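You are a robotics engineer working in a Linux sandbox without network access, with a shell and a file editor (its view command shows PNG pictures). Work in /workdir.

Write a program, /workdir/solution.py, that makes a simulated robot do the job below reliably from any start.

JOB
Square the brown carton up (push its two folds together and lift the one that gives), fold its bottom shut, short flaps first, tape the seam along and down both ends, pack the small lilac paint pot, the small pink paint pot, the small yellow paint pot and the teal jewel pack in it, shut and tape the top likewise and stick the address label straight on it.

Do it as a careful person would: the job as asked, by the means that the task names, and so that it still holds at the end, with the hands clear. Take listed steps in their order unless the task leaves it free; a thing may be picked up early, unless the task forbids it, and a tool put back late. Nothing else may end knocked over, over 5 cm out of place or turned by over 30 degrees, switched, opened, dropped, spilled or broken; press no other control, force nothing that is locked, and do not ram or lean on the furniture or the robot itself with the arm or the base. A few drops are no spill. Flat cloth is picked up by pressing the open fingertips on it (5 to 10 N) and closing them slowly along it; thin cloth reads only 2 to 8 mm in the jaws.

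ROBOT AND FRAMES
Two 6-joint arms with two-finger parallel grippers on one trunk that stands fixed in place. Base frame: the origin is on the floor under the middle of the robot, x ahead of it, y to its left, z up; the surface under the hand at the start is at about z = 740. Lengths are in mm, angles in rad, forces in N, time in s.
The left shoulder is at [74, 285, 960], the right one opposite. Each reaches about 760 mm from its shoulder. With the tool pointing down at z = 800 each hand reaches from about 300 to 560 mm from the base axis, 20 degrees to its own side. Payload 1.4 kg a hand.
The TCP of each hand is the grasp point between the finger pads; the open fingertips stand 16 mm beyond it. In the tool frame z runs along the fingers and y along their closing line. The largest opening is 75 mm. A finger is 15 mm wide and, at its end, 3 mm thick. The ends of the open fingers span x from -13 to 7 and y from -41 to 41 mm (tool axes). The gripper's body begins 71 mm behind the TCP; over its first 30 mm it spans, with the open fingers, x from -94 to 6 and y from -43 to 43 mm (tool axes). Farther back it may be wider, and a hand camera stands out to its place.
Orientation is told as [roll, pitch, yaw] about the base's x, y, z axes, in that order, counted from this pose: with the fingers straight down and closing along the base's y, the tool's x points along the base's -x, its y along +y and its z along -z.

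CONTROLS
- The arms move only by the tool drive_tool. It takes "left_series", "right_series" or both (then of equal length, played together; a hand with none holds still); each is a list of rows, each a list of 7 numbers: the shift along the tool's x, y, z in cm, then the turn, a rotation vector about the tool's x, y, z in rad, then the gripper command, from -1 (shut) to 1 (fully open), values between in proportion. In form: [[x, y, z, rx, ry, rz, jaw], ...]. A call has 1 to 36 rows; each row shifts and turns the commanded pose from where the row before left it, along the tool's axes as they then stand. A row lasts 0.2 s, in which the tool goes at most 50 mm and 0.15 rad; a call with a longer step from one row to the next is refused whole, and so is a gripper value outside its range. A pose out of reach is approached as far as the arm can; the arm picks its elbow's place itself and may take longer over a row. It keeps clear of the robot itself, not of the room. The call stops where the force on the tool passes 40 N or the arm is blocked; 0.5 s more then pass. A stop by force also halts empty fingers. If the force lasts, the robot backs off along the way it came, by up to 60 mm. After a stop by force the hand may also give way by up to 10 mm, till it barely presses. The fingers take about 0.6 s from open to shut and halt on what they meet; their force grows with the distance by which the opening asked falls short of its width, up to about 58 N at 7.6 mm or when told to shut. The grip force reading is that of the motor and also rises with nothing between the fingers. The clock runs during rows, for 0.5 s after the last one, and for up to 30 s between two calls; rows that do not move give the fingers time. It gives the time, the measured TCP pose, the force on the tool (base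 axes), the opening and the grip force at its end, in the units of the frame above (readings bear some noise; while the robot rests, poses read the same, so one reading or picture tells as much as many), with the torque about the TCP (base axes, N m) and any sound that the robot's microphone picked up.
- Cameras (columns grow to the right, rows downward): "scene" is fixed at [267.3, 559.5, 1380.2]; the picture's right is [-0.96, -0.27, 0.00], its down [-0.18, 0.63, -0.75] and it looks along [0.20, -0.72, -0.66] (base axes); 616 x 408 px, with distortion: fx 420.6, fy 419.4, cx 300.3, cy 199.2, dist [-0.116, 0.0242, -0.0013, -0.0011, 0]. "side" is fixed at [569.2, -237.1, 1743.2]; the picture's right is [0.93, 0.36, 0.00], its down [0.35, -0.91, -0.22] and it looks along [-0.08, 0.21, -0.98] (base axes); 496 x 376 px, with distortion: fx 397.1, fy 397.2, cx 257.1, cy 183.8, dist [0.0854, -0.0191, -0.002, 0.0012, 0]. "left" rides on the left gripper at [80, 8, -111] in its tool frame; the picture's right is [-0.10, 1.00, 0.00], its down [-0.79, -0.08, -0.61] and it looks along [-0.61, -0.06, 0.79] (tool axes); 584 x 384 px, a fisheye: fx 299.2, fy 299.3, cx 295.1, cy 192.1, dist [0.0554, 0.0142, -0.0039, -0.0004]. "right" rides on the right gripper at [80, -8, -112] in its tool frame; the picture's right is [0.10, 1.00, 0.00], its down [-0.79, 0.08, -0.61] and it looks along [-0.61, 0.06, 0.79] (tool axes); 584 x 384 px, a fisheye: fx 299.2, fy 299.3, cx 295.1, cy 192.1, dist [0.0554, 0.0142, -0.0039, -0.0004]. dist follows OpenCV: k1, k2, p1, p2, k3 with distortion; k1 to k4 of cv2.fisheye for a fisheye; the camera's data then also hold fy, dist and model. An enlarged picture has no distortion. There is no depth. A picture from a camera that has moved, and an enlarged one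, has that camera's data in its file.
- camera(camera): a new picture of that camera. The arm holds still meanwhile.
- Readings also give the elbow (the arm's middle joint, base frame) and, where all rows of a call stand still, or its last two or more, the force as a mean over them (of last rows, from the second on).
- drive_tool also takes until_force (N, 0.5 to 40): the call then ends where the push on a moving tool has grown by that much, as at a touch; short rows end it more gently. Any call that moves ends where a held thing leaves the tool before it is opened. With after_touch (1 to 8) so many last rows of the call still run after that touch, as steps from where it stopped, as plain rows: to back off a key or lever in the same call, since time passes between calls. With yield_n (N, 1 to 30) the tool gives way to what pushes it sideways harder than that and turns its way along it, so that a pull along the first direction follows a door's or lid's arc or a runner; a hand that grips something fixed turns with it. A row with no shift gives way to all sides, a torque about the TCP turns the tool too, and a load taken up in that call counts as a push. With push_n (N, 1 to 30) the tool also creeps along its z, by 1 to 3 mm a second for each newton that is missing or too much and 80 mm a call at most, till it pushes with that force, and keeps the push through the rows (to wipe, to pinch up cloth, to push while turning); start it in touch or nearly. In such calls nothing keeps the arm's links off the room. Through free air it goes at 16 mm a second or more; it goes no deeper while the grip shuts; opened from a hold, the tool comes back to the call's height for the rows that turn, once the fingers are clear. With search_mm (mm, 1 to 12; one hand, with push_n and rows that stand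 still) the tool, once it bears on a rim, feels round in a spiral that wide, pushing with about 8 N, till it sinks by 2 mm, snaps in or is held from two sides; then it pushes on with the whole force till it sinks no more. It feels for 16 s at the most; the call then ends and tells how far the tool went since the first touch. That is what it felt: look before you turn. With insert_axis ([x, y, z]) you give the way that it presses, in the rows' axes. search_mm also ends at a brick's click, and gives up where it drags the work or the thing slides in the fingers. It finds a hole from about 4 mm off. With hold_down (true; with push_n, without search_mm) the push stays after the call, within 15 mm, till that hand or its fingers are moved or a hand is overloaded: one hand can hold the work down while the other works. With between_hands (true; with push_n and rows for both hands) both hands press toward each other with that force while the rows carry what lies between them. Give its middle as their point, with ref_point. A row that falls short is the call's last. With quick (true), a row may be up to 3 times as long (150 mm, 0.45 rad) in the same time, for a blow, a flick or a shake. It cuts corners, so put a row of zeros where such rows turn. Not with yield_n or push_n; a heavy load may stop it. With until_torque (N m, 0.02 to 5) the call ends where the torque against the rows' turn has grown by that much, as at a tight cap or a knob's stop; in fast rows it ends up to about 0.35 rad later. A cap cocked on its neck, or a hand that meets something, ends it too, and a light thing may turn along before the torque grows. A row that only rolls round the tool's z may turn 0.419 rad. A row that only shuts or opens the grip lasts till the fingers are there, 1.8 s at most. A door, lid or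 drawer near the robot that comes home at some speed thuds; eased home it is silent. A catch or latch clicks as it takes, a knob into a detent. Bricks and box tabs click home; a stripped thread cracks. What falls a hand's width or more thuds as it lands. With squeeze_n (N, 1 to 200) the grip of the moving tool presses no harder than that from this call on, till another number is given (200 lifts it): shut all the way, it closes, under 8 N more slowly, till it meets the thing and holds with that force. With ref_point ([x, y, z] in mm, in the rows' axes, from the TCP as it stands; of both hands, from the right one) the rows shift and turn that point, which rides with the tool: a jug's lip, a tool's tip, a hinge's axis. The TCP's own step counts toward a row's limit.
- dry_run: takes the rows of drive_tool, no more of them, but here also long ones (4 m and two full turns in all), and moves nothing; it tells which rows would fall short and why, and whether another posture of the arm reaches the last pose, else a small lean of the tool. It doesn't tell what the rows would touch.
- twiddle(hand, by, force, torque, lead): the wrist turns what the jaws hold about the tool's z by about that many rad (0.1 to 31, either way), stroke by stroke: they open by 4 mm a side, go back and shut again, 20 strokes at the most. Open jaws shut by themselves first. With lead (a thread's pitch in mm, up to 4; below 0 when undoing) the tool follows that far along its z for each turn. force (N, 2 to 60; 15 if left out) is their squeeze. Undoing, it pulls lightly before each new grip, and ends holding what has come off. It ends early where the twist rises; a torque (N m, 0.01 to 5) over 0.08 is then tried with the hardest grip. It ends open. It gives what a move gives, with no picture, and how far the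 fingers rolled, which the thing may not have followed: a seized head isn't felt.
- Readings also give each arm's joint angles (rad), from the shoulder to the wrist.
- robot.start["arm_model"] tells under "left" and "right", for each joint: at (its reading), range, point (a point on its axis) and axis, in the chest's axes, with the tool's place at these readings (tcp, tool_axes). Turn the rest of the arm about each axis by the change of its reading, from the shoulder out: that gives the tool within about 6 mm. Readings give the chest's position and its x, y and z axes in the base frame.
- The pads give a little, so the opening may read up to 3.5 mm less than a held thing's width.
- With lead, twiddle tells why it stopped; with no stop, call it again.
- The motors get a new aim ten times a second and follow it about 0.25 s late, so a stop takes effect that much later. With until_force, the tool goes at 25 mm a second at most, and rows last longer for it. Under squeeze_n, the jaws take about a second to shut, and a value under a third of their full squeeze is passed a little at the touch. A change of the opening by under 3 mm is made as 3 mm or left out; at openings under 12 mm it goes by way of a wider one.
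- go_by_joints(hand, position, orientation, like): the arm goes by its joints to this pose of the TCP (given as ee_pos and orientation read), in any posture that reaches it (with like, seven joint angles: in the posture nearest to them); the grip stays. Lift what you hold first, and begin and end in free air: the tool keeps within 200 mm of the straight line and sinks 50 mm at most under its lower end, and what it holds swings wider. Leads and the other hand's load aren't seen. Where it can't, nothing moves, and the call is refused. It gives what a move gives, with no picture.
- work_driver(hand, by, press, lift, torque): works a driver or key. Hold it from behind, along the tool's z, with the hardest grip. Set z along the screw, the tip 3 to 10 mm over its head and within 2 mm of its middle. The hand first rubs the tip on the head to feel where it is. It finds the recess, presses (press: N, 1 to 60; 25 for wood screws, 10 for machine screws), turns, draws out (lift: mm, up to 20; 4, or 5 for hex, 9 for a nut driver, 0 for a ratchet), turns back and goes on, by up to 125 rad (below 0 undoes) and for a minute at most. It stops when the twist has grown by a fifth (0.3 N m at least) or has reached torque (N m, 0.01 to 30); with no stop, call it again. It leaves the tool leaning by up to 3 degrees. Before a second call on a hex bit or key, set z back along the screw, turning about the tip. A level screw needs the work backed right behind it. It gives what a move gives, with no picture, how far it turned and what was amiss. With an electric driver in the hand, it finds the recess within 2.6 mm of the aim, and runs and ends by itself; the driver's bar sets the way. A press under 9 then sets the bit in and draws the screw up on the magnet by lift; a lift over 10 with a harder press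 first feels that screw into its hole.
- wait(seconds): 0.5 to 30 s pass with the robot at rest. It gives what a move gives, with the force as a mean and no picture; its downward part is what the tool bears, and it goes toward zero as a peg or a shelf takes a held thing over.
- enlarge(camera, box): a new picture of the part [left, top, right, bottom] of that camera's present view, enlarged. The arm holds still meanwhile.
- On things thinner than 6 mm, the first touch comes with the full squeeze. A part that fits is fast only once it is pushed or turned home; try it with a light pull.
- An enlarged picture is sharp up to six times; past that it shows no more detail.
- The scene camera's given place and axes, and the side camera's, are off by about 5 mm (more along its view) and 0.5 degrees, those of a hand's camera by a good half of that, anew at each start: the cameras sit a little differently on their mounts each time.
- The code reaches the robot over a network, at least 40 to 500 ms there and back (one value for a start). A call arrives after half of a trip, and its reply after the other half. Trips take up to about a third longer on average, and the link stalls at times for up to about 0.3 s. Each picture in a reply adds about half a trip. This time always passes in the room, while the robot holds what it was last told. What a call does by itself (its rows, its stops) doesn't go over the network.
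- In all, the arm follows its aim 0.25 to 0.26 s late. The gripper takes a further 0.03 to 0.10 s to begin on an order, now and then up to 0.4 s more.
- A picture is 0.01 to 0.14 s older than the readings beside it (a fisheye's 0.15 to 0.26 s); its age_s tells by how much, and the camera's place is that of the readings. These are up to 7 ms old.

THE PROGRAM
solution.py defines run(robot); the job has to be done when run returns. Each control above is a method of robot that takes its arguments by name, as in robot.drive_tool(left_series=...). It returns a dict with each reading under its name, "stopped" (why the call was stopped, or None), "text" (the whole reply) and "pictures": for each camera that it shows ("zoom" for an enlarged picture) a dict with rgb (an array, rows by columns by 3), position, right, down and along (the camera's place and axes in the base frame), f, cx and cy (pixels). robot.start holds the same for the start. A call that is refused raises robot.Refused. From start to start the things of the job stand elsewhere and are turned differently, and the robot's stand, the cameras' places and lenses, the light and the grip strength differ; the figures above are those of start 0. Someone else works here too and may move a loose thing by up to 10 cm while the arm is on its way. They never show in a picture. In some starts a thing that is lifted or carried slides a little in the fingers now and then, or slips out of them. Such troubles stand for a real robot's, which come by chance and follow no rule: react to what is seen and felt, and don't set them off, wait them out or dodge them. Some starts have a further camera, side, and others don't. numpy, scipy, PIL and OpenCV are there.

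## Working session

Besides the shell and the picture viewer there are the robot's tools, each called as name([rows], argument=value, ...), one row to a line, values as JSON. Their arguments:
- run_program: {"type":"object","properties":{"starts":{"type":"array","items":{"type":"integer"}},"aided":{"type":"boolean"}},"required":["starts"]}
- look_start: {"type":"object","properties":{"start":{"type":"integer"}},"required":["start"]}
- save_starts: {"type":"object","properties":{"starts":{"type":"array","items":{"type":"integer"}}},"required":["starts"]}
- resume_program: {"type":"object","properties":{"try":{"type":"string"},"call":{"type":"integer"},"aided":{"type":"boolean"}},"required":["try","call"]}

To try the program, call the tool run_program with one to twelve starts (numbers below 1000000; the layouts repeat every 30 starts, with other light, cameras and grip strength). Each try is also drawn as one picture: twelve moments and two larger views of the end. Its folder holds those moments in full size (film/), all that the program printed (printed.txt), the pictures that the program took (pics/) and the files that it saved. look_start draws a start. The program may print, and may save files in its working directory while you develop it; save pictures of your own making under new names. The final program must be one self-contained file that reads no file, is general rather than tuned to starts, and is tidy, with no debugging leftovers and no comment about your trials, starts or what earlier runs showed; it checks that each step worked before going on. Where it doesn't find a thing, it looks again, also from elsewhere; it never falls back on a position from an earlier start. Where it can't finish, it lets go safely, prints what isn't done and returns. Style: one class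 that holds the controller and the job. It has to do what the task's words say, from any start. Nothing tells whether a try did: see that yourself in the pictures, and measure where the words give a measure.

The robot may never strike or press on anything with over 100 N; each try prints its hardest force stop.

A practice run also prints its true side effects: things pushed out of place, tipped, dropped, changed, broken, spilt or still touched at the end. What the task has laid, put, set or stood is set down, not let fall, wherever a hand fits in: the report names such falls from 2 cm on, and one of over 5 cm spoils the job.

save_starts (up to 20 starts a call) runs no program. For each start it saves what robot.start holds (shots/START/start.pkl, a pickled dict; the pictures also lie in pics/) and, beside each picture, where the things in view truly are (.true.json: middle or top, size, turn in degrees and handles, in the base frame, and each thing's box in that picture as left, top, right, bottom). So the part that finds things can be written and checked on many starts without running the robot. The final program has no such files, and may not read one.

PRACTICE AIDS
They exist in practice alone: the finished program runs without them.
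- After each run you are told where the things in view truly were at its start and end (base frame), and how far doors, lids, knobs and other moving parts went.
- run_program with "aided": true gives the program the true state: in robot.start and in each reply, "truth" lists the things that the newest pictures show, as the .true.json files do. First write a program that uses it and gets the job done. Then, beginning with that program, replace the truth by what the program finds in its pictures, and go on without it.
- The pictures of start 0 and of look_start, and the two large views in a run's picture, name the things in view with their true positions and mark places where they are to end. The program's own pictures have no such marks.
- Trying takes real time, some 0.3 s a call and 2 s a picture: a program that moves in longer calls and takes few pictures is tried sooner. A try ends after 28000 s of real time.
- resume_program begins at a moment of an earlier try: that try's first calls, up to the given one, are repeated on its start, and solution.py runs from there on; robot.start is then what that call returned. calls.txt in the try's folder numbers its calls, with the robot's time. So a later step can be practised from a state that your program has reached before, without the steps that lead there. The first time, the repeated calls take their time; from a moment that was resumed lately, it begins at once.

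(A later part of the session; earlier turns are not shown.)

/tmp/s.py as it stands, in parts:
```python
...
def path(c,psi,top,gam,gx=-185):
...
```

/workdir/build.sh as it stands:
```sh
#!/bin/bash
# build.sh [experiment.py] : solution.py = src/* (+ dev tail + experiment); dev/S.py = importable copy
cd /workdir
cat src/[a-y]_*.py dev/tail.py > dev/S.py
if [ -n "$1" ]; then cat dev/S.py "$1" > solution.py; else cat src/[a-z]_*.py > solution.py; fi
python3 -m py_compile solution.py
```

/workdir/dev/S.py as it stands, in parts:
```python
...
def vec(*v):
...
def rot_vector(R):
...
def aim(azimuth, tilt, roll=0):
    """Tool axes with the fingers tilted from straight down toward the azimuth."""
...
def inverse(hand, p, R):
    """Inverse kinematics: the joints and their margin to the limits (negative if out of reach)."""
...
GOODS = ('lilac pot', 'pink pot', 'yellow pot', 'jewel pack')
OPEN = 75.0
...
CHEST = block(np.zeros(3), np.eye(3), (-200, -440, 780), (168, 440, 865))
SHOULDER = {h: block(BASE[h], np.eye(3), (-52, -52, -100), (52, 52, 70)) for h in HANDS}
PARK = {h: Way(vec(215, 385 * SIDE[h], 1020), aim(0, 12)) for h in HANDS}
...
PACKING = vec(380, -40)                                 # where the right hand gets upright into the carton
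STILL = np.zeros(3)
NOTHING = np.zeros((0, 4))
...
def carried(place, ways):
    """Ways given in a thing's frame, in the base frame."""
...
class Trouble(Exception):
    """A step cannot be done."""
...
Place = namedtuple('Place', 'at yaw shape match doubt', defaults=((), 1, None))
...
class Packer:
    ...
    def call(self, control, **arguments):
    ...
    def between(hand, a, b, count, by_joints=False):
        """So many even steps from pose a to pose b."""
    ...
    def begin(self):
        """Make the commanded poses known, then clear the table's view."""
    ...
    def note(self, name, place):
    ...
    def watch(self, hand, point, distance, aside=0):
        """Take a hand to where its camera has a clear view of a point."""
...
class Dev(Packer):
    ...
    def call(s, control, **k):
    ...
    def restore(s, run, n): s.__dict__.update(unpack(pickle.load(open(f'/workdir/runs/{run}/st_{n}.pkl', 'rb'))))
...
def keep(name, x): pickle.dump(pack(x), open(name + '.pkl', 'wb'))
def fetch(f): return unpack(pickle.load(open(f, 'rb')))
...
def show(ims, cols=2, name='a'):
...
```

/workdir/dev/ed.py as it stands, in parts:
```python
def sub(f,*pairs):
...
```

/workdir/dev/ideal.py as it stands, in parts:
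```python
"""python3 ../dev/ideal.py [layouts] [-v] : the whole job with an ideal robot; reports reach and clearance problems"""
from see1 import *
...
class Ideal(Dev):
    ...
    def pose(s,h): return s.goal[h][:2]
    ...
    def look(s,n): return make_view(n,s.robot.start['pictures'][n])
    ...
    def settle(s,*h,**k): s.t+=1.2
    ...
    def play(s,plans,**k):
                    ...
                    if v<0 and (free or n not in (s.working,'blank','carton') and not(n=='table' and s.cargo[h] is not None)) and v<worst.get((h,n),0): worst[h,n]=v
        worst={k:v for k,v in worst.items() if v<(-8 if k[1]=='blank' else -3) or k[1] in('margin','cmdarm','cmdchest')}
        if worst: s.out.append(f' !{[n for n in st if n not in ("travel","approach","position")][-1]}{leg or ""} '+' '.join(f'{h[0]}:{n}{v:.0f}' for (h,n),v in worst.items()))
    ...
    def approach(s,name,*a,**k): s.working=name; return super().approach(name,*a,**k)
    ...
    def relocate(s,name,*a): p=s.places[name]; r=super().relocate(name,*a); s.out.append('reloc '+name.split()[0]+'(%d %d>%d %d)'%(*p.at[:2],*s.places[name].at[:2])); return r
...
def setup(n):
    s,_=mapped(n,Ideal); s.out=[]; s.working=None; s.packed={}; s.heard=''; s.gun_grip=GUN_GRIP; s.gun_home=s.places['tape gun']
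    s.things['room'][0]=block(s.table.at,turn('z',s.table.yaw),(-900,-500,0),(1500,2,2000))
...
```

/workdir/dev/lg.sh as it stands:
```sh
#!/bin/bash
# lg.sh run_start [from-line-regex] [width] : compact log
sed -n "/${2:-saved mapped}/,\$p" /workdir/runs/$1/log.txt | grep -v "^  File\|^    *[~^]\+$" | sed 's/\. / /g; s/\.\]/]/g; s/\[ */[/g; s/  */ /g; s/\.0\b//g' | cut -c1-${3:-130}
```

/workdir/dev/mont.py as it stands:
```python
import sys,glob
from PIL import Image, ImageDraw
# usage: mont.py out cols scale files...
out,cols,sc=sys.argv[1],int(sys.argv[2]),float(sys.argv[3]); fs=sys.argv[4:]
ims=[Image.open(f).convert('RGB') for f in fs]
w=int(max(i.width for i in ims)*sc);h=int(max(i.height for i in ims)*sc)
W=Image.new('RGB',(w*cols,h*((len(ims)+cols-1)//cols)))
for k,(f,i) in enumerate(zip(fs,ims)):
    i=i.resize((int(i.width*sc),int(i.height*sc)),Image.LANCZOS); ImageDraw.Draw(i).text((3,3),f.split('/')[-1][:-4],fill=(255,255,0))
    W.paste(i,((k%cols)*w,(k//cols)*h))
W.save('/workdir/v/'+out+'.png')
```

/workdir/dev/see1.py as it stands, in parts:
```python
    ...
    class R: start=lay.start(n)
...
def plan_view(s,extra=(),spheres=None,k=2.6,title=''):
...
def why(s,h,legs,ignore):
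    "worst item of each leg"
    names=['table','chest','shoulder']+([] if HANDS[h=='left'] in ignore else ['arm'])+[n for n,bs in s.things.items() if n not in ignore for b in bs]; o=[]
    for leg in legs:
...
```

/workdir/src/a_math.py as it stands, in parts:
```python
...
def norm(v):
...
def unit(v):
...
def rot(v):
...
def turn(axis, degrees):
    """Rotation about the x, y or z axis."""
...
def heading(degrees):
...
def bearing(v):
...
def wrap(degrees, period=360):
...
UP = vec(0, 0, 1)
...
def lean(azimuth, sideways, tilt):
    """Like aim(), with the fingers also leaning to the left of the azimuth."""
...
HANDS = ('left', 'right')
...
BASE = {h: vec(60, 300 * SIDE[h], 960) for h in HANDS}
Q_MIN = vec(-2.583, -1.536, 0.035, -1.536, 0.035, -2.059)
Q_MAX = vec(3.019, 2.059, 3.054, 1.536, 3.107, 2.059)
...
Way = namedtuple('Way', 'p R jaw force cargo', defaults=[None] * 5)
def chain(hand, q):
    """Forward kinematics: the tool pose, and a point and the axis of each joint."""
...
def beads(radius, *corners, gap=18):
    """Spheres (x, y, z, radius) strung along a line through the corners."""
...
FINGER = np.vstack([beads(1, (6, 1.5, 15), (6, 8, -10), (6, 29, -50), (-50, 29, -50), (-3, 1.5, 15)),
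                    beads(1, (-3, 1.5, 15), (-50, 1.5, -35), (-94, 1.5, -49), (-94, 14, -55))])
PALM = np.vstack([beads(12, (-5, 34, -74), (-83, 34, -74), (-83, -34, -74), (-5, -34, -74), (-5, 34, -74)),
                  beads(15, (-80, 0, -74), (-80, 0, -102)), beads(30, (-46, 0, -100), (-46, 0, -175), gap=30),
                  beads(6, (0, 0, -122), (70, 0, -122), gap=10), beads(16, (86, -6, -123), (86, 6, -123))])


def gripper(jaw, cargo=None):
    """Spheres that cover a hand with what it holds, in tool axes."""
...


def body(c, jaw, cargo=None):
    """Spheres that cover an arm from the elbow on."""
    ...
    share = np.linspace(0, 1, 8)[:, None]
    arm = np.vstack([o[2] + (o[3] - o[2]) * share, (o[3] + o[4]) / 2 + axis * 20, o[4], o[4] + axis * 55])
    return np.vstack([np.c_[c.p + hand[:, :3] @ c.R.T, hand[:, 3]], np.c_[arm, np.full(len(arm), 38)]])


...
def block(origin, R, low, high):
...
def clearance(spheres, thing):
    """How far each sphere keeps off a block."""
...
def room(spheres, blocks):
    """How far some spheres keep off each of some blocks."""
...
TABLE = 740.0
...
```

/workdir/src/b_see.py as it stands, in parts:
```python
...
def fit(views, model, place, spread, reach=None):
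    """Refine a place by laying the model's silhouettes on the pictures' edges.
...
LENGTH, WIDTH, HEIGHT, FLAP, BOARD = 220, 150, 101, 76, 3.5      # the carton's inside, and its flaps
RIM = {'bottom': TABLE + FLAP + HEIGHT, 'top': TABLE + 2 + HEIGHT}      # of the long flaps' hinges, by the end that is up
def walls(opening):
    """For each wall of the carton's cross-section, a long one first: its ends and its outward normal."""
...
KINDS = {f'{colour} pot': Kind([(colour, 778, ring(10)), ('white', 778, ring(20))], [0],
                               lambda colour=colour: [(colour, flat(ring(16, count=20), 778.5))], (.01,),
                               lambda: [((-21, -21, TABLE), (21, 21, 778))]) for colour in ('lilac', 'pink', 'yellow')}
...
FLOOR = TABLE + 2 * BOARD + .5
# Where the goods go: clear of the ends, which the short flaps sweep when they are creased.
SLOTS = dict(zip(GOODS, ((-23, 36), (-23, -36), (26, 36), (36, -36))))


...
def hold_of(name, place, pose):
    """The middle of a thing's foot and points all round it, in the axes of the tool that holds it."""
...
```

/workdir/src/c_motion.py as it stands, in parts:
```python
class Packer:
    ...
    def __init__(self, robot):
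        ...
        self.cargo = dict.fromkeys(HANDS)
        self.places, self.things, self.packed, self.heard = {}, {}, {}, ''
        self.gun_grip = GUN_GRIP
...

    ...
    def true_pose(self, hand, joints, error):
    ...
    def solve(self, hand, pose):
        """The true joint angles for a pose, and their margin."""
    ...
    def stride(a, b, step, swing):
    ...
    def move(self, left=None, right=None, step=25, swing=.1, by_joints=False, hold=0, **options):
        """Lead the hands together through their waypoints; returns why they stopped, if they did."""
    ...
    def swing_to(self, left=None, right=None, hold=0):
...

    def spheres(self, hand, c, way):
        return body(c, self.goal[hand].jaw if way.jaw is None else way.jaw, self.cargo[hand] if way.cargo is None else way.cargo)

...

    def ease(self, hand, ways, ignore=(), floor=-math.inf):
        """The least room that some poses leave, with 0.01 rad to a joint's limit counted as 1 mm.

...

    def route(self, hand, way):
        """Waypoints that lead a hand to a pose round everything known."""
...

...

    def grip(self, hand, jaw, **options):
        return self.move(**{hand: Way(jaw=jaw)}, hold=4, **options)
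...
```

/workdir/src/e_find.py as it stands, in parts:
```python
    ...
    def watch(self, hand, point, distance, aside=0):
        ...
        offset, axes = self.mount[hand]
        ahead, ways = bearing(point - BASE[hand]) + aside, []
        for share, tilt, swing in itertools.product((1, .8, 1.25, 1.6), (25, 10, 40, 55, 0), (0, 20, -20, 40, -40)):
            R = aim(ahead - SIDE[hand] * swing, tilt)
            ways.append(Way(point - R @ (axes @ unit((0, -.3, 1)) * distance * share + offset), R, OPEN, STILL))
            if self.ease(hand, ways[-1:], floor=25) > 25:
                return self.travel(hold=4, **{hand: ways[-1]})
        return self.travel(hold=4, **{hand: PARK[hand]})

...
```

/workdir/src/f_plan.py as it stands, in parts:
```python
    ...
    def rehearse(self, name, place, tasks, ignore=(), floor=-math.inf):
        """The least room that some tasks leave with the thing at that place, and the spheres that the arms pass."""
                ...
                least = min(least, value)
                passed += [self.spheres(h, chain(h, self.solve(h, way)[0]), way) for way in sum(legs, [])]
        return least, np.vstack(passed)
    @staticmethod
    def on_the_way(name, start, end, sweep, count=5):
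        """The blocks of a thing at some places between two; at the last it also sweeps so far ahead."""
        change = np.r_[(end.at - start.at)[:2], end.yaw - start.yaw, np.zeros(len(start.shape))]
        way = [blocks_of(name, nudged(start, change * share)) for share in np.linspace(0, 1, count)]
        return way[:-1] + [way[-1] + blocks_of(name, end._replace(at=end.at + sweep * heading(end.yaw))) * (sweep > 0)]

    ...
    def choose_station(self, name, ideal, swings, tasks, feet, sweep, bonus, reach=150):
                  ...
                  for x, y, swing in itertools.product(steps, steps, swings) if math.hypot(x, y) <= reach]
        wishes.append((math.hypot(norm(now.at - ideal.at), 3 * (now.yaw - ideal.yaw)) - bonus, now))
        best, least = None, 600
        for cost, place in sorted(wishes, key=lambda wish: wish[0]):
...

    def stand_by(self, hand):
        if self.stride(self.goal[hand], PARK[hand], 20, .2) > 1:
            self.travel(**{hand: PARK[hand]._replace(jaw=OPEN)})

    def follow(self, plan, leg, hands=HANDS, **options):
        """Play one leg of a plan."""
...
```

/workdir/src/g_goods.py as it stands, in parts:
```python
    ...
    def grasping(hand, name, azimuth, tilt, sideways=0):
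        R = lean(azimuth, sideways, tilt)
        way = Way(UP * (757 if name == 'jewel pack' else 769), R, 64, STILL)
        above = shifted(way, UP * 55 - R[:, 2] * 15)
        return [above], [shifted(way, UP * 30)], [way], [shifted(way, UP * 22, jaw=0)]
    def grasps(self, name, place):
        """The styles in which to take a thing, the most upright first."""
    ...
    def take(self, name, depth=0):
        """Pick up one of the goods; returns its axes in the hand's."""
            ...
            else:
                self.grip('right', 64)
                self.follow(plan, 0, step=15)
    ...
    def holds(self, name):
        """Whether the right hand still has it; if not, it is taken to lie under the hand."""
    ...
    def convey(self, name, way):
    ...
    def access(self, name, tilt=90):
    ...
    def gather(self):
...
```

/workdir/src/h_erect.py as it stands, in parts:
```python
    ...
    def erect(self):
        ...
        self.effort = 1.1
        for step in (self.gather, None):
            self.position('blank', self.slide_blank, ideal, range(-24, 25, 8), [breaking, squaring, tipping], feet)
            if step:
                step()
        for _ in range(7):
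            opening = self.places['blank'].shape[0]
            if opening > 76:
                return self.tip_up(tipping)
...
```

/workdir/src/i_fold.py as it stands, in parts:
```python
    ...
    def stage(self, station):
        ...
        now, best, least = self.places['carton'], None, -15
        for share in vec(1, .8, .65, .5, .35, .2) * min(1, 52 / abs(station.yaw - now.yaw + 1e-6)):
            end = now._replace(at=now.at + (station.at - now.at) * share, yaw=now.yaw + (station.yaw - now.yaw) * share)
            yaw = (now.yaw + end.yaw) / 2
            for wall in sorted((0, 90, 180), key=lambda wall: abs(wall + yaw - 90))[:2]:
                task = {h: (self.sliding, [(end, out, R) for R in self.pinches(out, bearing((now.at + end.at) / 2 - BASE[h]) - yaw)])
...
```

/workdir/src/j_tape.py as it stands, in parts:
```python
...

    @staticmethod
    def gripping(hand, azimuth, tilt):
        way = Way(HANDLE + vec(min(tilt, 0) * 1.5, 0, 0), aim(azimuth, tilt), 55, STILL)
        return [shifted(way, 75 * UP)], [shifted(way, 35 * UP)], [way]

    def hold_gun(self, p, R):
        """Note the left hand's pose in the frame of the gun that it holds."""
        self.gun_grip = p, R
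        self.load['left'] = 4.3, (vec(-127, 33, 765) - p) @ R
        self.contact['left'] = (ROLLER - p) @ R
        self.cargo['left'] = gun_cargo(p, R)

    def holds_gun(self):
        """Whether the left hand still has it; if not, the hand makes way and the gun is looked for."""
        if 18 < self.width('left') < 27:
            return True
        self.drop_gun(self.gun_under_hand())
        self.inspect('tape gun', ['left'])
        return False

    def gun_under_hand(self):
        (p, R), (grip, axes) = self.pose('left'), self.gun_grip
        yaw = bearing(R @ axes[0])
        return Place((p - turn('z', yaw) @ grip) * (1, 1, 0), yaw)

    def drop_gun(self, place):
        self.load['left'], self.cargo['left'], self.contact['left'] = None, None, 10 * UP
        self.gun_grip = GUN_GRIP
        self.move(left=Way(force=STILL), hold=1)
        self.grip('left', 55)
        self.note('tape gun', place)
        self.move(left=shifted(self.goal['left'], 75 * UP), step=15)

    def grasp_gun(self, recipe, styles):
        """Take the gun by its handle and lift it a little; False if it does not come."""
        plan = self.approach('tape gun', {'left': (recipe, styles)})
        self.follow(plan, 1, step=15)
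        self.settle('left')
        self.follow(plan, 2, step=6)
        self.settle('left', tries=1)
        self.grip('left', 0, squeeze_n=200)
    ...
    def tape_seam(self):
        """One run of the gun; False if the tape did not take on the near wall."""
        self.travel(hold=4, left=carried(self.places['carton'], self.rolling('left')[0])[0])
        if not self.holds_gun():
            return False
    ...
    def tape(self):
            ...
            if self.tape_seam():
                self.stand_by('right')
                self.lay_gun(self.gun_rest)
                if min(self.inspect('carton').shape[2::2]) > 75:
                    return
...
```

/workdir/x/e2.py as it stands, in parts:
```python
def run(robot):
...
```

```bash
cd /workdir/v; ../dev/lg.sh 077_start4 "saved mapped" 170 | grep -v "take\|convey" | tail -42; cat > t5.py <<'E'
import sys; sys.path.insert(0,'../dev')
from ideal import *
s=setup(4); s.restore('077_start4',30)
s.note('blank',Place(vec(383,154,0),float(sys.argv[1]),(2,)))
show([plan_view(s,k=1.8)],1)
E
OMP_NUM_THREADS=1 python3 t5.py 115; python3 ../dev/mont.py b 2 1 ../runs/077_start4/film/0[79]* ../runs/077_start4/film/1[01]*
```

```text
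#80 t140 >> inspect blank
#86 saw blank (405 121 120°) [2] m0.93 err [-4.1 1 ] -0.5°
#86 T: bw=178 lw=2 ([371, 97, 818], -59) 0
#86 t145 > choose_station blank (400 120 118°) 0 160
 station (405 121 120°) 9
#86 t145 > choose_station blank (400 120 118°) 0 70
 station (405 121 120°) 9
#86 t145 > open_blank 25
#92 saw blank (405 120 121°) [2] m0.90 err [-4.1 -0.2] 0.2°
#92 T: bw=178 lw=2 rw=2 ([371, 97, 818], -59) 0
#93 leg 1 l err [-9 -1 -3] F [0 2 2] w0 r err [-3 -1 3] F [1 0 2] w0 
#94 T: bw=178 lw=2 rw=2 ([371, 97, 818], -59) 0
#97 leg 2 l err [1 -2 2] F [-3 3 6] w0 r err [-1 0 3] F [3 -6 3] w0 
#98 T: bw=178 lw=2 rw=2 ([367, 104, 819], -59) 0
#100 leg 3 l err [1 -2 2] F [-1 3 6] w0 r err [32 -40 14] F [6 -14 5] w0 
#101 T: bw=178 lw=2 rw=2 ([349, 136, 856], -58) 22
#102 leg 4 l err [0 1 0] F [0 -1 -2] w0 r err [-1 1 -6] F [-0 -0 -2] w0 
#103 T: bw=178 lw=2 rw=2 ([354, 114, 818], -59) 0
#103 t173 >> inspect blank
#109 saw blank (388 138 121°) [2] m0.92 err [-3.7 1.1] -0.1°
#109 T: bw=178 lw=2 ([354, 114, 818], -59) 0
#109 t180 > open_blank 25
#115 saw blank (388 137 121°) [2] m0.89 err [-3.7 0.2] -0°
#115 T: bw=178 lw=2 rw=2 ([354, 114, 818], -59) 0
#116 leg 1 l err [-8 -1 -1] F [0 1 1] w0 r err [-3 -2 3] F [1 0 2] w0 
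#117 T: bw=178 lw=2 rw=2 ([354, 114, 818], -59) 0
#120 leg 2 l err [1 1 2] F [-3 6 7] w0 r err [5 -9 3] F [4 -5 5] w0 
#121 T: bw=178 lw=2 rw=2 ([354, 114, 818], -59) 0
#123 leg 3 l err [5 1 1] F [-5 2 6] w0 r err [-3 3 7] F [-2 -9 4] w0 
#124 T: bw=111 lw=68 rw=68 ([355, 122, 819], -61) 0
#125 leg 4 l err [-2 1 -1] F [1 -1 -2] w0 r err [-1 3 -6] F [-1 0 -3] w0 
#126 T: bw=158 lw=21 rw=21 ([348, 132, 818], -60) 0
#126 t208 >> inspect blank
#132 saw blank (383 154 120°) [22] m0.93 err [-3 -0.4] -0.3°
#132 T: bw=158 lw=21 ([348, 132, 818], -60) 0
#132 t214 > open_blank 85
 if self.open_blank(*((breaking, 25) if opening < 13 else (squaring, 85))) < 13:
 try: r = f(s, *a, **k)
 plan = self.approach('blank', task)
 raise Trouble(f'the {h} hand cannot get at the {name}')
<run_path>.Trouble: the left hand cannot get at the blank
```

View /workdir/v/b.png

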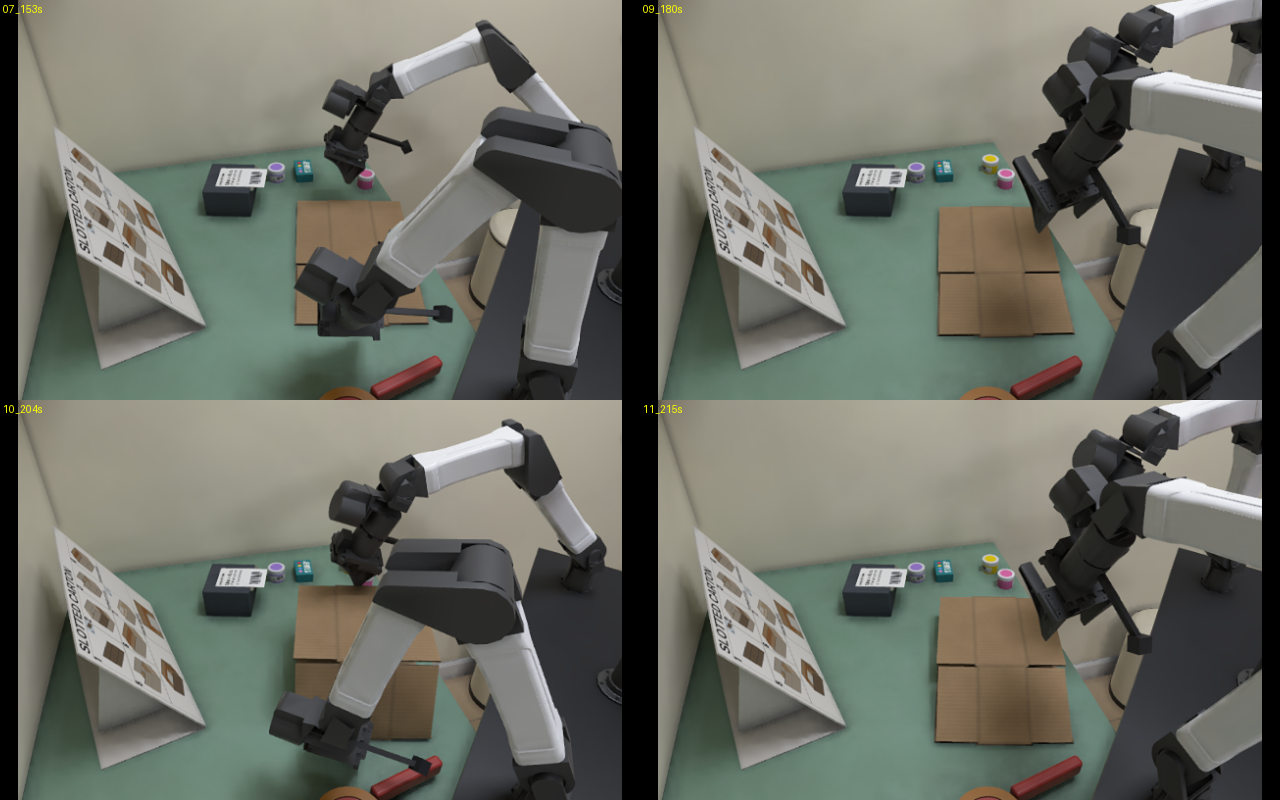

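```bash
cd /workdir; cat > v/e.py <<'E'
import sys; sys.path.insert(0,'dev')
from ed import sub
import re
src=open('src/c_motion.py').read()
a=src.index('    def spheres('); b=src.index('    def ease(')
src=src[:a]+'''    def spheres(self, hand, q, way=Way(), true=True):
        """Spheres that cover an arm in a posture: as it truly stands, or as its controller takes it to."""
        jaw, error = self.goal[hand].jaw if way.jaw is None else way.jaw, self.error[hand]
        if not true:
            return body(chain(hand, q - error[6:12]), jaw)
        spheres = body(chain(hand, q), jaw, self.cargo[hand] if way.cargo is None else way.cargo)
        spheres[:, :3] = BASE[hand] + error[:3] + (spheres[:, :3] - BASE[hand]) @ rot(error[3:6]).T
        return spheres

    def gaps(self, hand, q, way, ignore=()):
        """Room (mm) that a posture leaves to the table, the chest, the shoulder, the other arm and each thing."""
        def to_robot(spheres, true):
            apart = math.inf
            if other not in ignore:
                theirs = self.spheres(other, self.solve(other, self.goal[other])[0], true=true)
                apart = (spatial.distance.cdist(spheres[:, :3], theirs[:, :3]) - spheres[:, 3:] - theirs[:, 3]).min()
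            return vec(clearance(spheres, CHEST).min() + 3 + 5 * true, clearance(spheres[:-ARM], SHOULDER[hand]).min() + 14, apart - 8)

        other, own = HANDS[hand == 'left'], self.spheres(hand, q, way)
        robot = to_robot(own, True)
        if robot.min() < 45:
            robot = np.minimum(robot, to_robot(self.spheres(hand, q, way, False), False))
        heights = own[:, 2] - own[:, 3] - TABLE
        if 'table' in ignore:
            heights[:2 * len(FINGER)] += 28
            heights[2 * len(FINGER) + len(PALM):-ARM] += 28
        return np.r_[heights.min(), robot, room(own, [b for name, blocks in self.things.items() if name not in ignore for b in blocks])]

'''+src[b:]
a=src.index('    def route('); b=src.index('    def grip(')
src=src[:a]+'''    def route(self, hand, way, shyness=.1):
        """Waypoints that lead a hand to a pose round everything known; it draws away from what its ends are close to."""
        now = self.goal[hand]
        wide = Way(jaw=max(now.jaw, way.jaw or 0))
        start, end = self.solve(hand, now)[0], self.solve(hand, way)[0]
        ends = [(q, self.gaps(hand, q, wide) - 3) for q in (start, end)]

        def span(a, b):
            return abs((b - a) * vec(400, 400, 400, 240, 200, 160)).max()

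        def fits(q):
            need = np.min([gaps + shyness * max(span(q, at) - 25, 0) for at, gaps in ends], 0)
            return (self.gaps(hand, q, wide) >= np.minimum(need, 22)).all()

        def free(a, b):
            return all(fits(a + (b - a) * share) for share in (np.arange(2 + span(a, b) // 12) * .618 + .5) % 1)

        def pose_of(q):
            return Way(*self.true_pose(hand, (q, np.zeros(6)), np.r_[self.error[hand][:6], np.zeros(6)]), way.jaw)

        if free(start, end):
            return [way]
        rng = np.random.default_rng(0)
        seen = [start], [end]
        for k in range(400 if shyness else 1500):
            middle = (start, end, (start + end) / 2)[k % 3]
            q = np.clip(middle + rng.normal(size=6) * min(.15 + k / 300, .9) + vec(0, -.2, 0, 0, 0, 0), Q_MIN + .1, Q_MAX - .1)
            if not fits(q) or norm(self.solve(hand, pose_of(q))[0] - q) > .1:
                continue
            for side in (0, 1):
                if free(seen[side][0], q):
                    for mate in sorted(seen[1 - side], key=lambda m: norm(m - q) + norm(m - seen[1 - side][0]))[:4]:
                        if free(q, mate):
                            vias = (mate, q) if side else (q, mate)
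                            return [pose_of(via) for via in vias if via is not start and via is not end] + [way]
                    seen[side].append(q)
        if shyness:
            return self.route(hand, way, 0)
        raise Trouble(f'the {hand} arm finds no way round the things on the table')

    def travel(self, hold=0, **ways):
        """Take one hand after the other to its pose, first the one whose pose is freer of the other arm."""
        apart = {hand: self.gaps(hand, self.solve(hand, way)[0], way)[3] for hand, way in ways.items()}
        order = sorted(ways, key=apart.get, reverse=True)
        if apart[order[0]] < 12 and len(order) > 1:
            self.stand_by(order[1])
        for hand in order:
            for shyness in (.1, .3, .5):
                if not self.swing_to(**{hand: self.route(hand, ways[hand], shyness)}, hold=hold):
                    break
            else:
                raise Trouble(f'the {hand} arm is held up on its way')

    def stand_by(self, hand):
        if self.stride(self.goal[hand], PARK[hand], 20, .2) > 1:
            self.travel(**{hand: PARK[hand]._replace(jaw=OPEN if self.cargo[hand] is None else 0)})

'''+src[b:]
open('src/c_motion.py','w').write(src)
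sub('src/c_motion.py',("self.packed, self.heard = {}, {}, {}, ''","self.packed, self.heard = {}, {}, [], ''"))
sub('src/a_math.py',('''def gripper(jaw''','''ARM = 12                                                # so many spheres cover the forearm and the wrist


def gripper(jaw'''),('''    arm = np.vstack([o[2] + (o[3] - o[2]) * share, (o[3] + o[4]) / 2 + axis * 20, o[4], o[4] + axis * 55])
    return np.vstack([np.c_[c.p + hand[:, :3] @ c.R.T, hand[:, 3]], np.c_[arm, np.full(len(arm), 38)]])''',
'''    arm = np.vstack([o[2] + (o[3] - o[2]) * share, (o[3] + o[4]) / 2 + axis * 20, o[4], o[4] + axis * 45, o[4] + axis * 70])
    return np.vstack([np.c_[c.p + hand[:, :3] @ c.R.T, hand[:, 3]], np.c_[arm, [38] * (ARM - 2) + [32] * 2]])'''),
('(-83, -34, -74), (-5, -34, -74), (-5, 34, -74)),\n                  beads(15, (-80, 0, -74), (-80, 0, -102)), beads(30, (-46, 0, -100), (-46, 0, -175), gap=30),\n                  beads(6, (0, 0, -122), (70, 0, -122), gap=10), beads(16, (86, -6, -123), (86, 6, -123))])\n\n\nARM','(-83, -34, -74), (-5, -34, -74), (-5, 34, -74)),\n                  beads(15, (-80, 0, -74), (-80, 0, -102)), beads(30, (-46, 0, -100), (-46, 0, -175), gap=30),\n                  beads(6, (0, 0, -122), (70, 0, -122), gap=10), beads(16, (86, -6, -123), (86, 6, -123))])\nARM'))
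sub('src/f_plan.py',("self.spheres(h, chain(h, self.solve(h, way)[0]), way)","self.spheres(h, self.solve(h, way)[0], way)"),
('''    def stand_by(self, hand):
        if self.stride(self.goal[hand], PARK[hand], 20, .2) > 1:
            self.travel(**{hand: PARK[hand]._replace(jaw=OPEN)})

''',''),
('''    def on_the_way(name, start, end, sweep, count=5):''','''    def on_the_way(name, start, end, sweep, count=5):'''),
("for share in np.linspace(0, 1, count)]\n        return way[:-1]","for share in np.linspace(0, 1, count + int(abs(change[2]) / 25))]\n        return way[:-1]"),
('''        wishes.append((math.hypot(norm(now.at - ideal.at), 3 * (now.yaw - ideal.yaw)) - bonus, now))
''','''        if min(swings) - 8 < now.yaw - ideal.yaw < max(swings) + 8:
            wishes.append((math.hypot(norm(now.at - ideal.at), 3 * (now.yaw - ideal.yaw)) - bonus, now))
'''))
sub('src/e_find.py',('''            ways.append(Way(point - R @ (axes @ unit((0, -.3, 1)) * distance * share + offset), R, OPEN, STILL))
            if self.ease(hand, ways[-1:], floor=25) > 25:
                return self.travel(hold=4, **{hand: ways[-1]})
''','''            way = Way(point - R @ (axes @ unit((0, -.3, 1)) * distance * share + offset), R, OPEN, STILL)
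            if self.ease(hand, [way], floor=25) > 25:
                with contextlib.suppress(Trouble):
                    return self.travel(hold=4, **{hand: way})
                break
'''),("ahead, ways = bearing(point - BASE[hand]) + aside, []","ahead = bearing(point - BASE[hand]) + aside"))
sub('src/j_tape.py',('''        self.travel(hold=4, left=carried(self.places['carton'], self.rolling('left')[0])[0])
''','''        self.stand_by('right')
        self.travel(hold=4, left=carried(self.places['carton'], self.rolling('left')[0])[0])
'''))
sub('src/h_erect.py',('''        for step in (self.gather, None):
            self.position('blank', self.slide_blank, ideal, range(-24, 25, 8), [breaking, squaring, tipping], feet)
            if step:
                step()
        for _ in range(7):
            opening = self.places['blank'].shape[0]
''','''        line_up = functools.partial(self.position, 'blank', self.slide_blank, ideal, range(-24, 25, 8), [breaking, squaring, tipping], feet)
        line_up()
        self.gather()
        for _ in range(7):
            if self.places['blank'].shape[0] < 13 or (self.places['blank'].shape[0] < 35 and
                                                      self.rehearse('blank', self.places['blank'], [squaring, tipping])[0] < 0):
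                line_up()
            opening = self.places['blank'].shape[0]
'''))
sub('src/i_fold.py',("min(1, 52 / abs(","min(1, 60 / abs("),("sorted((0, 90, 180), key","sorted(range(-180, 181, 90), key"))
sub('src/g_goods.py',('''        way = Way(UP * (757 if name == 'jewel pack' else 769), R, 64, STILL)
''','''        way = Way(UP * 773, R, 64, STILL)
        if name == 'jewel pack':
            way = Way(UP * 758 - 9 * heading(azimuth - wrap(azimuth, 180)), R, min(66 + abs(wrap(azimuth, 180)) / 2, OPEN), STILL)
'''),("self.grip('right', 64)","self.grip('right', plan['right'][0][0].jaw)"))
src=open('src/k_pack.py').read()
a=src.index("    @staticmethod\n    def lowering(")
src=src[:a]+'''    @staticmethod
    def lowering(hand, slot, hold, sideways, tilt):
        """The hand goes into the carton nearly upright, and leans there so that what it holds comes down at a slot."""
        (foot, cargo), R = hold, lean(0, sideways, tilt)
        way = Way(vec(*slot, FLOOR + 3 - ((cargo[:, :3] - foot) @ R[2]).min()) - R @ foot, R, 0, STILL, cargo)
        down = [way._replace(p=vec(x, way.p[1] * share, way.p[2] + height), R=lean(0, sideways, upright))
                for x, share, height, upright in ((5, .3, 968 - way.p[2], 20), (6, .7, 88, 6), (9, .9, 58, 6), (way.p[0] - 1, 1, 36, tilt - 3))]
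        return down[:1], down[1:], [way], [w._replace(jaw=56, cargo=NOTHING) for w in down[::-1]]

    def packing(self, slot, hold):
        """The task of setting one of the goods in the carton, in the styles that keep best off its walls."""
        sides = [block(STILL, turn('z', angle), (half, -200, TABLE), (half + 99, 200, RIM['top'] + FLAP))
                 for angle, half in ((0, 110), (180, 110), (90, 75), (-90, 75))]

        def room_left(style):
            way, spheres = self.lowering('right', *style)[2][0], gripper(56)
            return room(np.c_[way.p + spheres[:, :3] @ way.R.T, spheres[:, 3]], sides).min()

        styles = [(slot, hold, math.copysign(sideways, slot[1]), tilt) for sideways in (17, 20) for tilt in range(9, 25, 3)]
        return {'right': (self.lowering, sorted(styles, key=room_left, reverse=True)[:2])}

    def lower_into(self, name, slot):
        """Take what the right hand holds down to a slot; returns the plan, or None if the thing is lost on the way."""
        for more in (0, 3, 6):
            task = self.packing(slot + more * np.sign(slot) * (1, .5), self.hold)
            plan = self.approach('carton', task)
            if not self.holds(name):
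                return None
            self.follow(plan, 1, step=12)
            self.settle('right')
            self.follow(plan, 2, step=6)
            self.settle('right', tries=1)
            off = self.pose('right')[0] - plan['right'][2][0].p
            if off[2] < 6 + more and norm(off[:2]) < 7 + more:
                return plan
            self.move(right=plan['right'][1][::-1] + plan['right'][0], step=14)
        raise Trouble(f'the {name} does not get down to the carton\\'s floor')

    def put_in(self, name, side):
        slot = vec(35 if name == 'jewel pack' else 25, 35 * side)
        for _ in range(4):
            if self.access(name, 24) < 5:
                self.relocate(name, NOTHING, [])
            self.take(name)
            over = carried(self.places['carton'], self.lowering('right', *self.packing(slot, self.hold)['right'][1][0])[0])[0]
            plan = self.convey(name, over) and self.lower_into(name, slot)
            if plan:
                self.grip('right', 56)
                self.cargo['right'] = None
                self.follow(plan, 3, step=14, hold=4)
                carton = self.places['carton']
                place = Place(carton.at + turn('z', carton.yaw) @ vec(*slot, FLOOR - TABLE), carton.yaw)
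                self.seen = fit([self.look('right')], KINDS[name].model, place, (8, 10), 16)
                return self.packed.append(name)
        raise Trouble(f'the {name} does not get into the carton')

    def pack(self):
        """The hand reaches only the carton's far half, so the carton is turned round between two pairs of goods."""
        def handiness(name):
            task = {'right': (self.grasping, self.grasps(name, self.places[name])[:12])}
            return min(self.rehearse(name, self.places[name], [task], floor=0)[0], 10) - norm(self.places[name].at - BASE['right']) / 100

        hold = hold_of(GOODS[0], Place(STILL, 0), self.grasping('right', GOODS[0], 0, 6)[2][0])
        for yaw, side in ((35, 1), (35, -1), (52, 1), (52, -1))[len(self.packed):]:
            if len(self.packed) == 2:
                place = self.places['carton']
                self.note('carton', place._replace(yaw=place.yaw + 180, shape=(*place.shape[:2], *np.roll(place.shape[2:], 2))))
            self.set_up(yaw, (-10, 0, 10), [self.packing(vec(25, 35 * side), hold)], PACKING, overhang=35)
            self.put_in(max((name for name in GOODS if name not in self.packed), key=handiness), side)
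'''
open('src/k_pack.py','w').write(src)
sub('src/b_see.py',("SLOTS = dict(zip(GOODS, ((-23, 36), (-23, -36), (26, 36), (36, -36))))\n",""))
sub('dev/ideal.py',("s.packed={}","s.packed=[]"))
E
python3 v/e.py; sed -n 255,262p src/b_see.py; grep -n "def why" -A2 dev/*.py | head -5; sed -i "s/(\[\] if HANDS\[h=='left'\] in ignore else \['arm'\])/['arm']/" dev/*.py; ./build.sh x/e2.py; cd v; export OMP_NUM_THREADS=1 OPENBLAS_NUM_THREADS=1; time python3 ../dev/ideal.py 24 5 7 4
```

```text
HANDLE, ROLLER = vec(-197, 33, 765), vec(0, 0, 769)      # in the frame of the lying gun
GUN_GRIP = HANDLE - 5 * UP, aim(180, -1)                 # the left hand's pose on it, once it has sagged
GUN_TILTS = 5, 15, 25, -5, 35, -15
FLOOR = TABLE + 2 * BOARD + .5
# Where the goods go: clear of the ends, which the short flaps sweep when they are creased.


def held_gun(pitch, rise):
dev/see1.py:54:def why(s,h,legs,ignore):
dev/see1.py-55-    "worst item of each leg"
dev/see1.py-56-    names=['table','chest','shoulder']+([] if HANDS[h=='left'] in ignore else ['arm'])+[n for n,bs in s.things.items() if n not in ignore for b in bs]; o=[]
== 24: sim 1053 cpu 18: horts(400 20 90°)14;  !fold_shorts[2] l:arm-9 r:arm-9;  !fold_shorts[3] l:arm-9 r:arm-9; longs(400 20 28°)14; 0.8; h_gun(408 465 70°)14; pack(380 -15 35°)14; pack(380 -15 52°)14; 0.4; 0.3; 0.8; horts(400 20 90°)14;  !fold_shorts[2] l:arm-9 r:arm-9;  !fold_shorts[3] l:arm-9 r:arm-9; longs(400 20 28°)12; 0.8
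== 5: sim 1172 cpu 28: erect(425 31 95°)14 cpu7; reloc yellow(341 -266>360 -320); reloc pink(471 -241>420 -420); reloc jewel(259 -111>320 -420); horts(400 20 90°)14;  !fold_shorts[2] l:arm-8 r:arm-8;  !fold_shorts[3] l:arm-8 r:arm-8; longs(400 20 28°)14; 0.8;  !fold_longs[3] l:arm-5 r:arm-5;  !fold_longs[4] l:arm-4 r:arm-4 l:cmdarm-1 r:cmdarm-1; h_gun(408 465 78°)14; pack(380 -40 35°)14; pack(380 -40 52°)14; 0.4; 0.9; horts(400 20 90°)14;  !fold_shorts[2] l:arm-8 r:arm-8;  !fold_shorts[3] l:arm-8 r:arm-8; longs(400 20 28°)12; 0.8;  !fold_longs[3] l:arm-5 r:arm-5;  !fold_longs[4] l:cmdarm-0 r:cmdarm-0
== 7: sim 1079 cpu 21: erect(375 80 103°)14; horts(400 4 90°)14;  !fold_shorts[2] l:arm-16 r:arm-16;  !fold_shorts[3] l:arm-12 r:arm-12; longs(400 4 22°)14; 0.9;  !fold_longs[3] l:arm-7 r:arm-7;  !fold_longs[4] l:arm-5 r:arm-5; h_gun(408 414 70°)14; pack(380 -56 35°)14; pack(380 -56 52°)14; 0.4; 0.9; horts(400 -21 90°)14;  !fold_shorts[2] l:arm-16 r:arm-16;  !fold_shorts[3] l:arm-12 r:arm-12 l:cmdarm-1 r:cmdarm-1; longs(425 29 28°)14; 1.0;  !fold_longs[3] l:arm-6 r:arm-6;  !fold_longs[4] l:arm-6 r:arm-6
== 4: sim 1152 cpu 23: erect(400 120 110°)14; reloc pink(517 -125>540 -200); horts(425 45 90°)14;  !fold_shorts[2] l:arm-8 r:arm-8;  !fold_shorts[3] l:arm-8 r:arm-8; longs(425 45 28°)14; 0.8; h_gun(360 528 85°)14; pack(405 10 35°)14; pack(405 10 52°)14; 0.4; 0.9; reloc jewel(702 -155>540 -200); reloc lilac(753 -102>540 -200); horts(425 45 90°)14;  !fold_shorts[2] l:arm-9 r:arm-9;  !fold_shorts[3] l:arm-8 r:arm-8; longs(425 45 28°)14; 0.8
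real	0m51.850s
user	1m29.801s
sys	0m0.183s
```

```bash
cd /workdir; sed -i '/^# Where the goods go: clear of the ends/d' src/b_see.py; sed -i "s/(-8 if k\[1\]=='blank' else -3)/{'blank':-8,'arm':-17}.get(k[1],-3)/" dev/ideal.py; ./build.sh x/e2.py; cd v; cat > t5.py <<'E'
import sys; sys.path.insert(0,'../dev')
from ideal import *
s=setup(5); s.restore('077_start5',450); s.note('carton',s.places['carton']._replace(at=vec(356,-42,0),yaw=53)); s.packed=[]
o,A=s.mount['right']
def pose(n):
    r=fetch(f'../runs/077_start5/views/{n}_right.pkl')[0]; R=r.R@A.T; return Way(r.at-R@o,R,64,STILL)
pl=Place(vec(262,-408,0),-1); s.note('jewel pack',pl); s.goal['left']=PARK['left']._replace(jaw=OPEN)
a,b=pose(493),pose(489); s.goal['right']=a
for p in [a]+s.between('right',a,b,10,True):
    q,m=s.solve('right',p); sp=s.spheres('right',q,Way(jaw=75),False); print(p[0].round(),round(m,2),s.gaps('right',q,Way(jaw=75))[:4].round(), clearance(sp,SHOULDER['right']).argmin()-len(sp),np.degrees(q).round())
E
python3 t5.py;  python3 ../dev/mont.py b 1 1 ../runs/077_start5/film/11*
```

```text
[ 253. -404.  823.] 0.66 [ 60.  57.  86. 509.] -13 [-10.  10. 137.  34. 104. -38.]
[ 253. -404.  826.] 0.67 [ 63.  59.  86. 510.] -13 [-11.  10. 137.  35. 103. -37.]
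[ 253. -404.  828.] 0.68 [ 67.  60.  86. 510.] -13 [-12.   9. 136.  36. 101. -37.]
[ 253. -404.  831.] 0.7 [ 70.  62.  86. 510.] -13 [-13.   9. 135.  38. 100. -37.]
[ 253. -403.  834.] 0.71 [ 74.  65.  86. 511.] -13 [-14.   9. 134.  39.  99. -36.]
[ 253. -403.  837.] 0.72 [ 78.  67.  86. 511.] -13 [-15.   8. 134.  40.  97. -36.]
[ 254. -403.  841.] 0.74 [ 82.  69.  86. 511.] -13 [-16.   8. 133.  41.  96. -35.]
[ 254. -402.  844.] 0.75 [ 86.  71.  85. 511.] -13 [-17.   7. 132.  42.  94. -35.]
[ 254. -402.  848.] 0.76 [ 91.  73.  85. 511.] -13 [-18.   7. 131.  44.  93. -34.]
[ 254. -402.  852.] 0.75 [ 95.  75.  84. 511.] -13 [-19.   7. 130.  45.  91. -34.]
[ 254. -401.  856.] 0.73 [ 99.  77.  84. 511.] -13 [-20.   6. 130.  46.  90. -33.]
```

View /workdir/v/b.png

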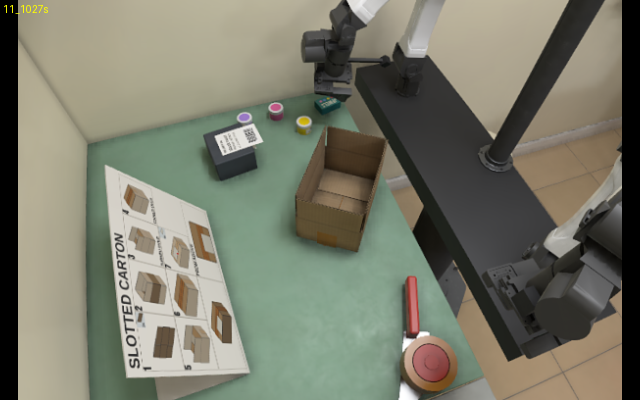

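```bash
cd /workdir/v; cat >> t5.py <<'E'
print()
s.travel=lambda hold=0,**w: w['right']
for y in (-400,-408,-415):
  s.note('jewel pack',Place(vec(262,y,0),-1)); b=s.watch('right',s.middle('jewel pack'),230)
  for p in s.between('right',a,b,3,True):
    q,m=s.solve('right',p); sp=s.spheres('right',q,Way(jaw=75),False); c=chain('right',q-s.error['right'][6:12]); up=beads(0,c.origins[1],c.origins[2])[:,:3]
    print(p[0].round(),round(m,2),s.gaps('right',q,Way(jaw=75))[:4].round(),'upper',(spatial.distance.cdist(sp[:-12,:3],up)-sp[:-12,3:]).min().round(),'cam',sp[-13,:3].round(),np.degrees(q).round())
E
python3 t5.py | tail -n +12; grep -n "^50[0-6] " ../runs/077_start5/calls.txt; cat ../runs/066*/log.txt | tail -5; ls ../runs/066*; ls ../dev
```

```text
[ 260. -401.  819.] 0.7 [ 58.  69.  89. 515.] upper 128.0 cam [ 183. -405.  952.] [-12.  12. 135.  35. 100. -36.]
[ 267. -398.  816.] 0.74 [ 57.  71.  92. 522.] upper 131.0 cam [ 186. -405.  946.] [-15.  14. 133.  35.  95. -33.]
[ 276. -395.  813.] 0.78 [ 57.  67.  96. 529.] upper 134.0 cam [ 191. -405.  940.] [-17.  15. 130.  36.  90. -31.]
[ 241. -390.  849.] 0.67 [ 85.  58.  43. 497.] upper 73.0 cam [ 157. -349.  971.] [-14.   3. 136.  41. 102. -10.]
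[ 238. -374.  876.] 0.69 [114.  49.  48. 486.] upper 69.0 cam [ 169. -294.  984.] [-17.  -5. 135.  47. 100.  18.]
[ 241. -363.  904.] 0.6 [147.  49.  79. 471.] upper 112.0 cam [ 208. -259. 1004.] [-21. -13. 134.  54.  98.  47.]
[ 237. -350.  869.] 0.68 [102.  57.  37. 487.] upper 57.0 cam [ 152. -298.  984.] [ -0.  -2. 136.  47. 108.   4.]
[ 221. -305.  907.] 0.48 [141.  46.  40. 481.] upper 90.0 cam [ 149. -209.  994.] [ 10. -14. 135.  60. 111.  47.]
[ 207. -282.  942.] 0.25 [185.  63.  36. 435.] upper 61.0 cam [ 168. -160. 1010.] [ 19. -27. 134.  74. 114.  88.]
500:500 1016.4 s drive_tool
501:501 1018.3 s drive_tool
502:502 1020.5 s drive_tool
503:503 1021.6 s go_by_joints
504:504 1022.7 s drive_tool
505:505 1023.9 s go_by_joints
506:506 1025.2 s drive_tool
#5 note: None left hand out of reach, approached as far as the arm can: row 7 (row 7: the arm would meet the robot's body; short by 7.0 mm and 0.0 rad)
same call [399.4 249.8 898. ] [228.8 249.6 814. ]
#7 note: None left hand out of reach, approached as far as the arm can: row 7 (row 7: the arm would meet the robot's body; short by 20.0 mm and 0.0 rad)
in [230.7 248.2 816.5] [237.3 252.  831.9]
next call [405.7 248.2 900.5] [414.8 246.5 907.3]
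calls.txt
film
film.png
log.txt
pics
printed.txt
probe.pkl
solution.py
S.py
__pycache__
at.py
box.py
cal0.py
cal1.py
cal2.py
cal3.py
cal4.py
cal5.py
cal6.py
col.py
counter
crop.py
ctl.py
ed.py
gun.py
id.sh
ideal.py
kin_fit.py
last.sh
lay.py
lg.sh
lib.py
mock.py
mont.py
ov1.py
plot.py
remap.py
see1.py
see2.py
see3.py
summ.py
t.py
t1.py
t2.py
t3.py
t4.py
tail.py
top.py
```

```bash
cd /workdir; cat > x/probe3.py <<'E'
def rows_for(s,h,poses):
    p,R=s.command[h]; out=[]
    for q,Q in poses:
        out.append(np.r_[(q-p)@R/10,rot_vector(R.T@Q),np.clip(2*s.goal[h].jaw/OPEN-1,-1,1)].tolist()); p,R=q,Q
    return out
def run(robot):
    s=Dev(robot); s.begin(); s.verbose=False
    s.swing_to(right=Way(vec(400,-300,900),aim(0,20),OPEN),hold=2)
    rng=np.random.default_rng(1); out=[]; h='right'
    while len(out)<160:
        az=rng.uniform(-40,70); z=rng.uniform(770,1020); R=aim(az+rng.uniform(-50,50),rng.uniform(-15,40))
        start,end=(BASE[h]*(1,1,0)+heading(az)*r+UP*z for r in (300,120))
        poses=[(start+(end-start)*k/28,R) for k in range(0,29)]
        ok=[inverse(h,*p)[1]>.05 for p in poses]+[False]; poses=poses[:ok.index(False)]
        if len(poses)<12: continue
        poses=s.between(h,s.command[h],poses[0],6,True)+poses[1:]
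        try: t=s.call('dry_run',**{h+'_series':rows_for(s,h,poses)})['text']
        except Exception as e: t=repr(e)
        out.append((poses,t))
    keep('probe',out)
E
./build.sh x/probe3.py
```

```text
(no output)
```

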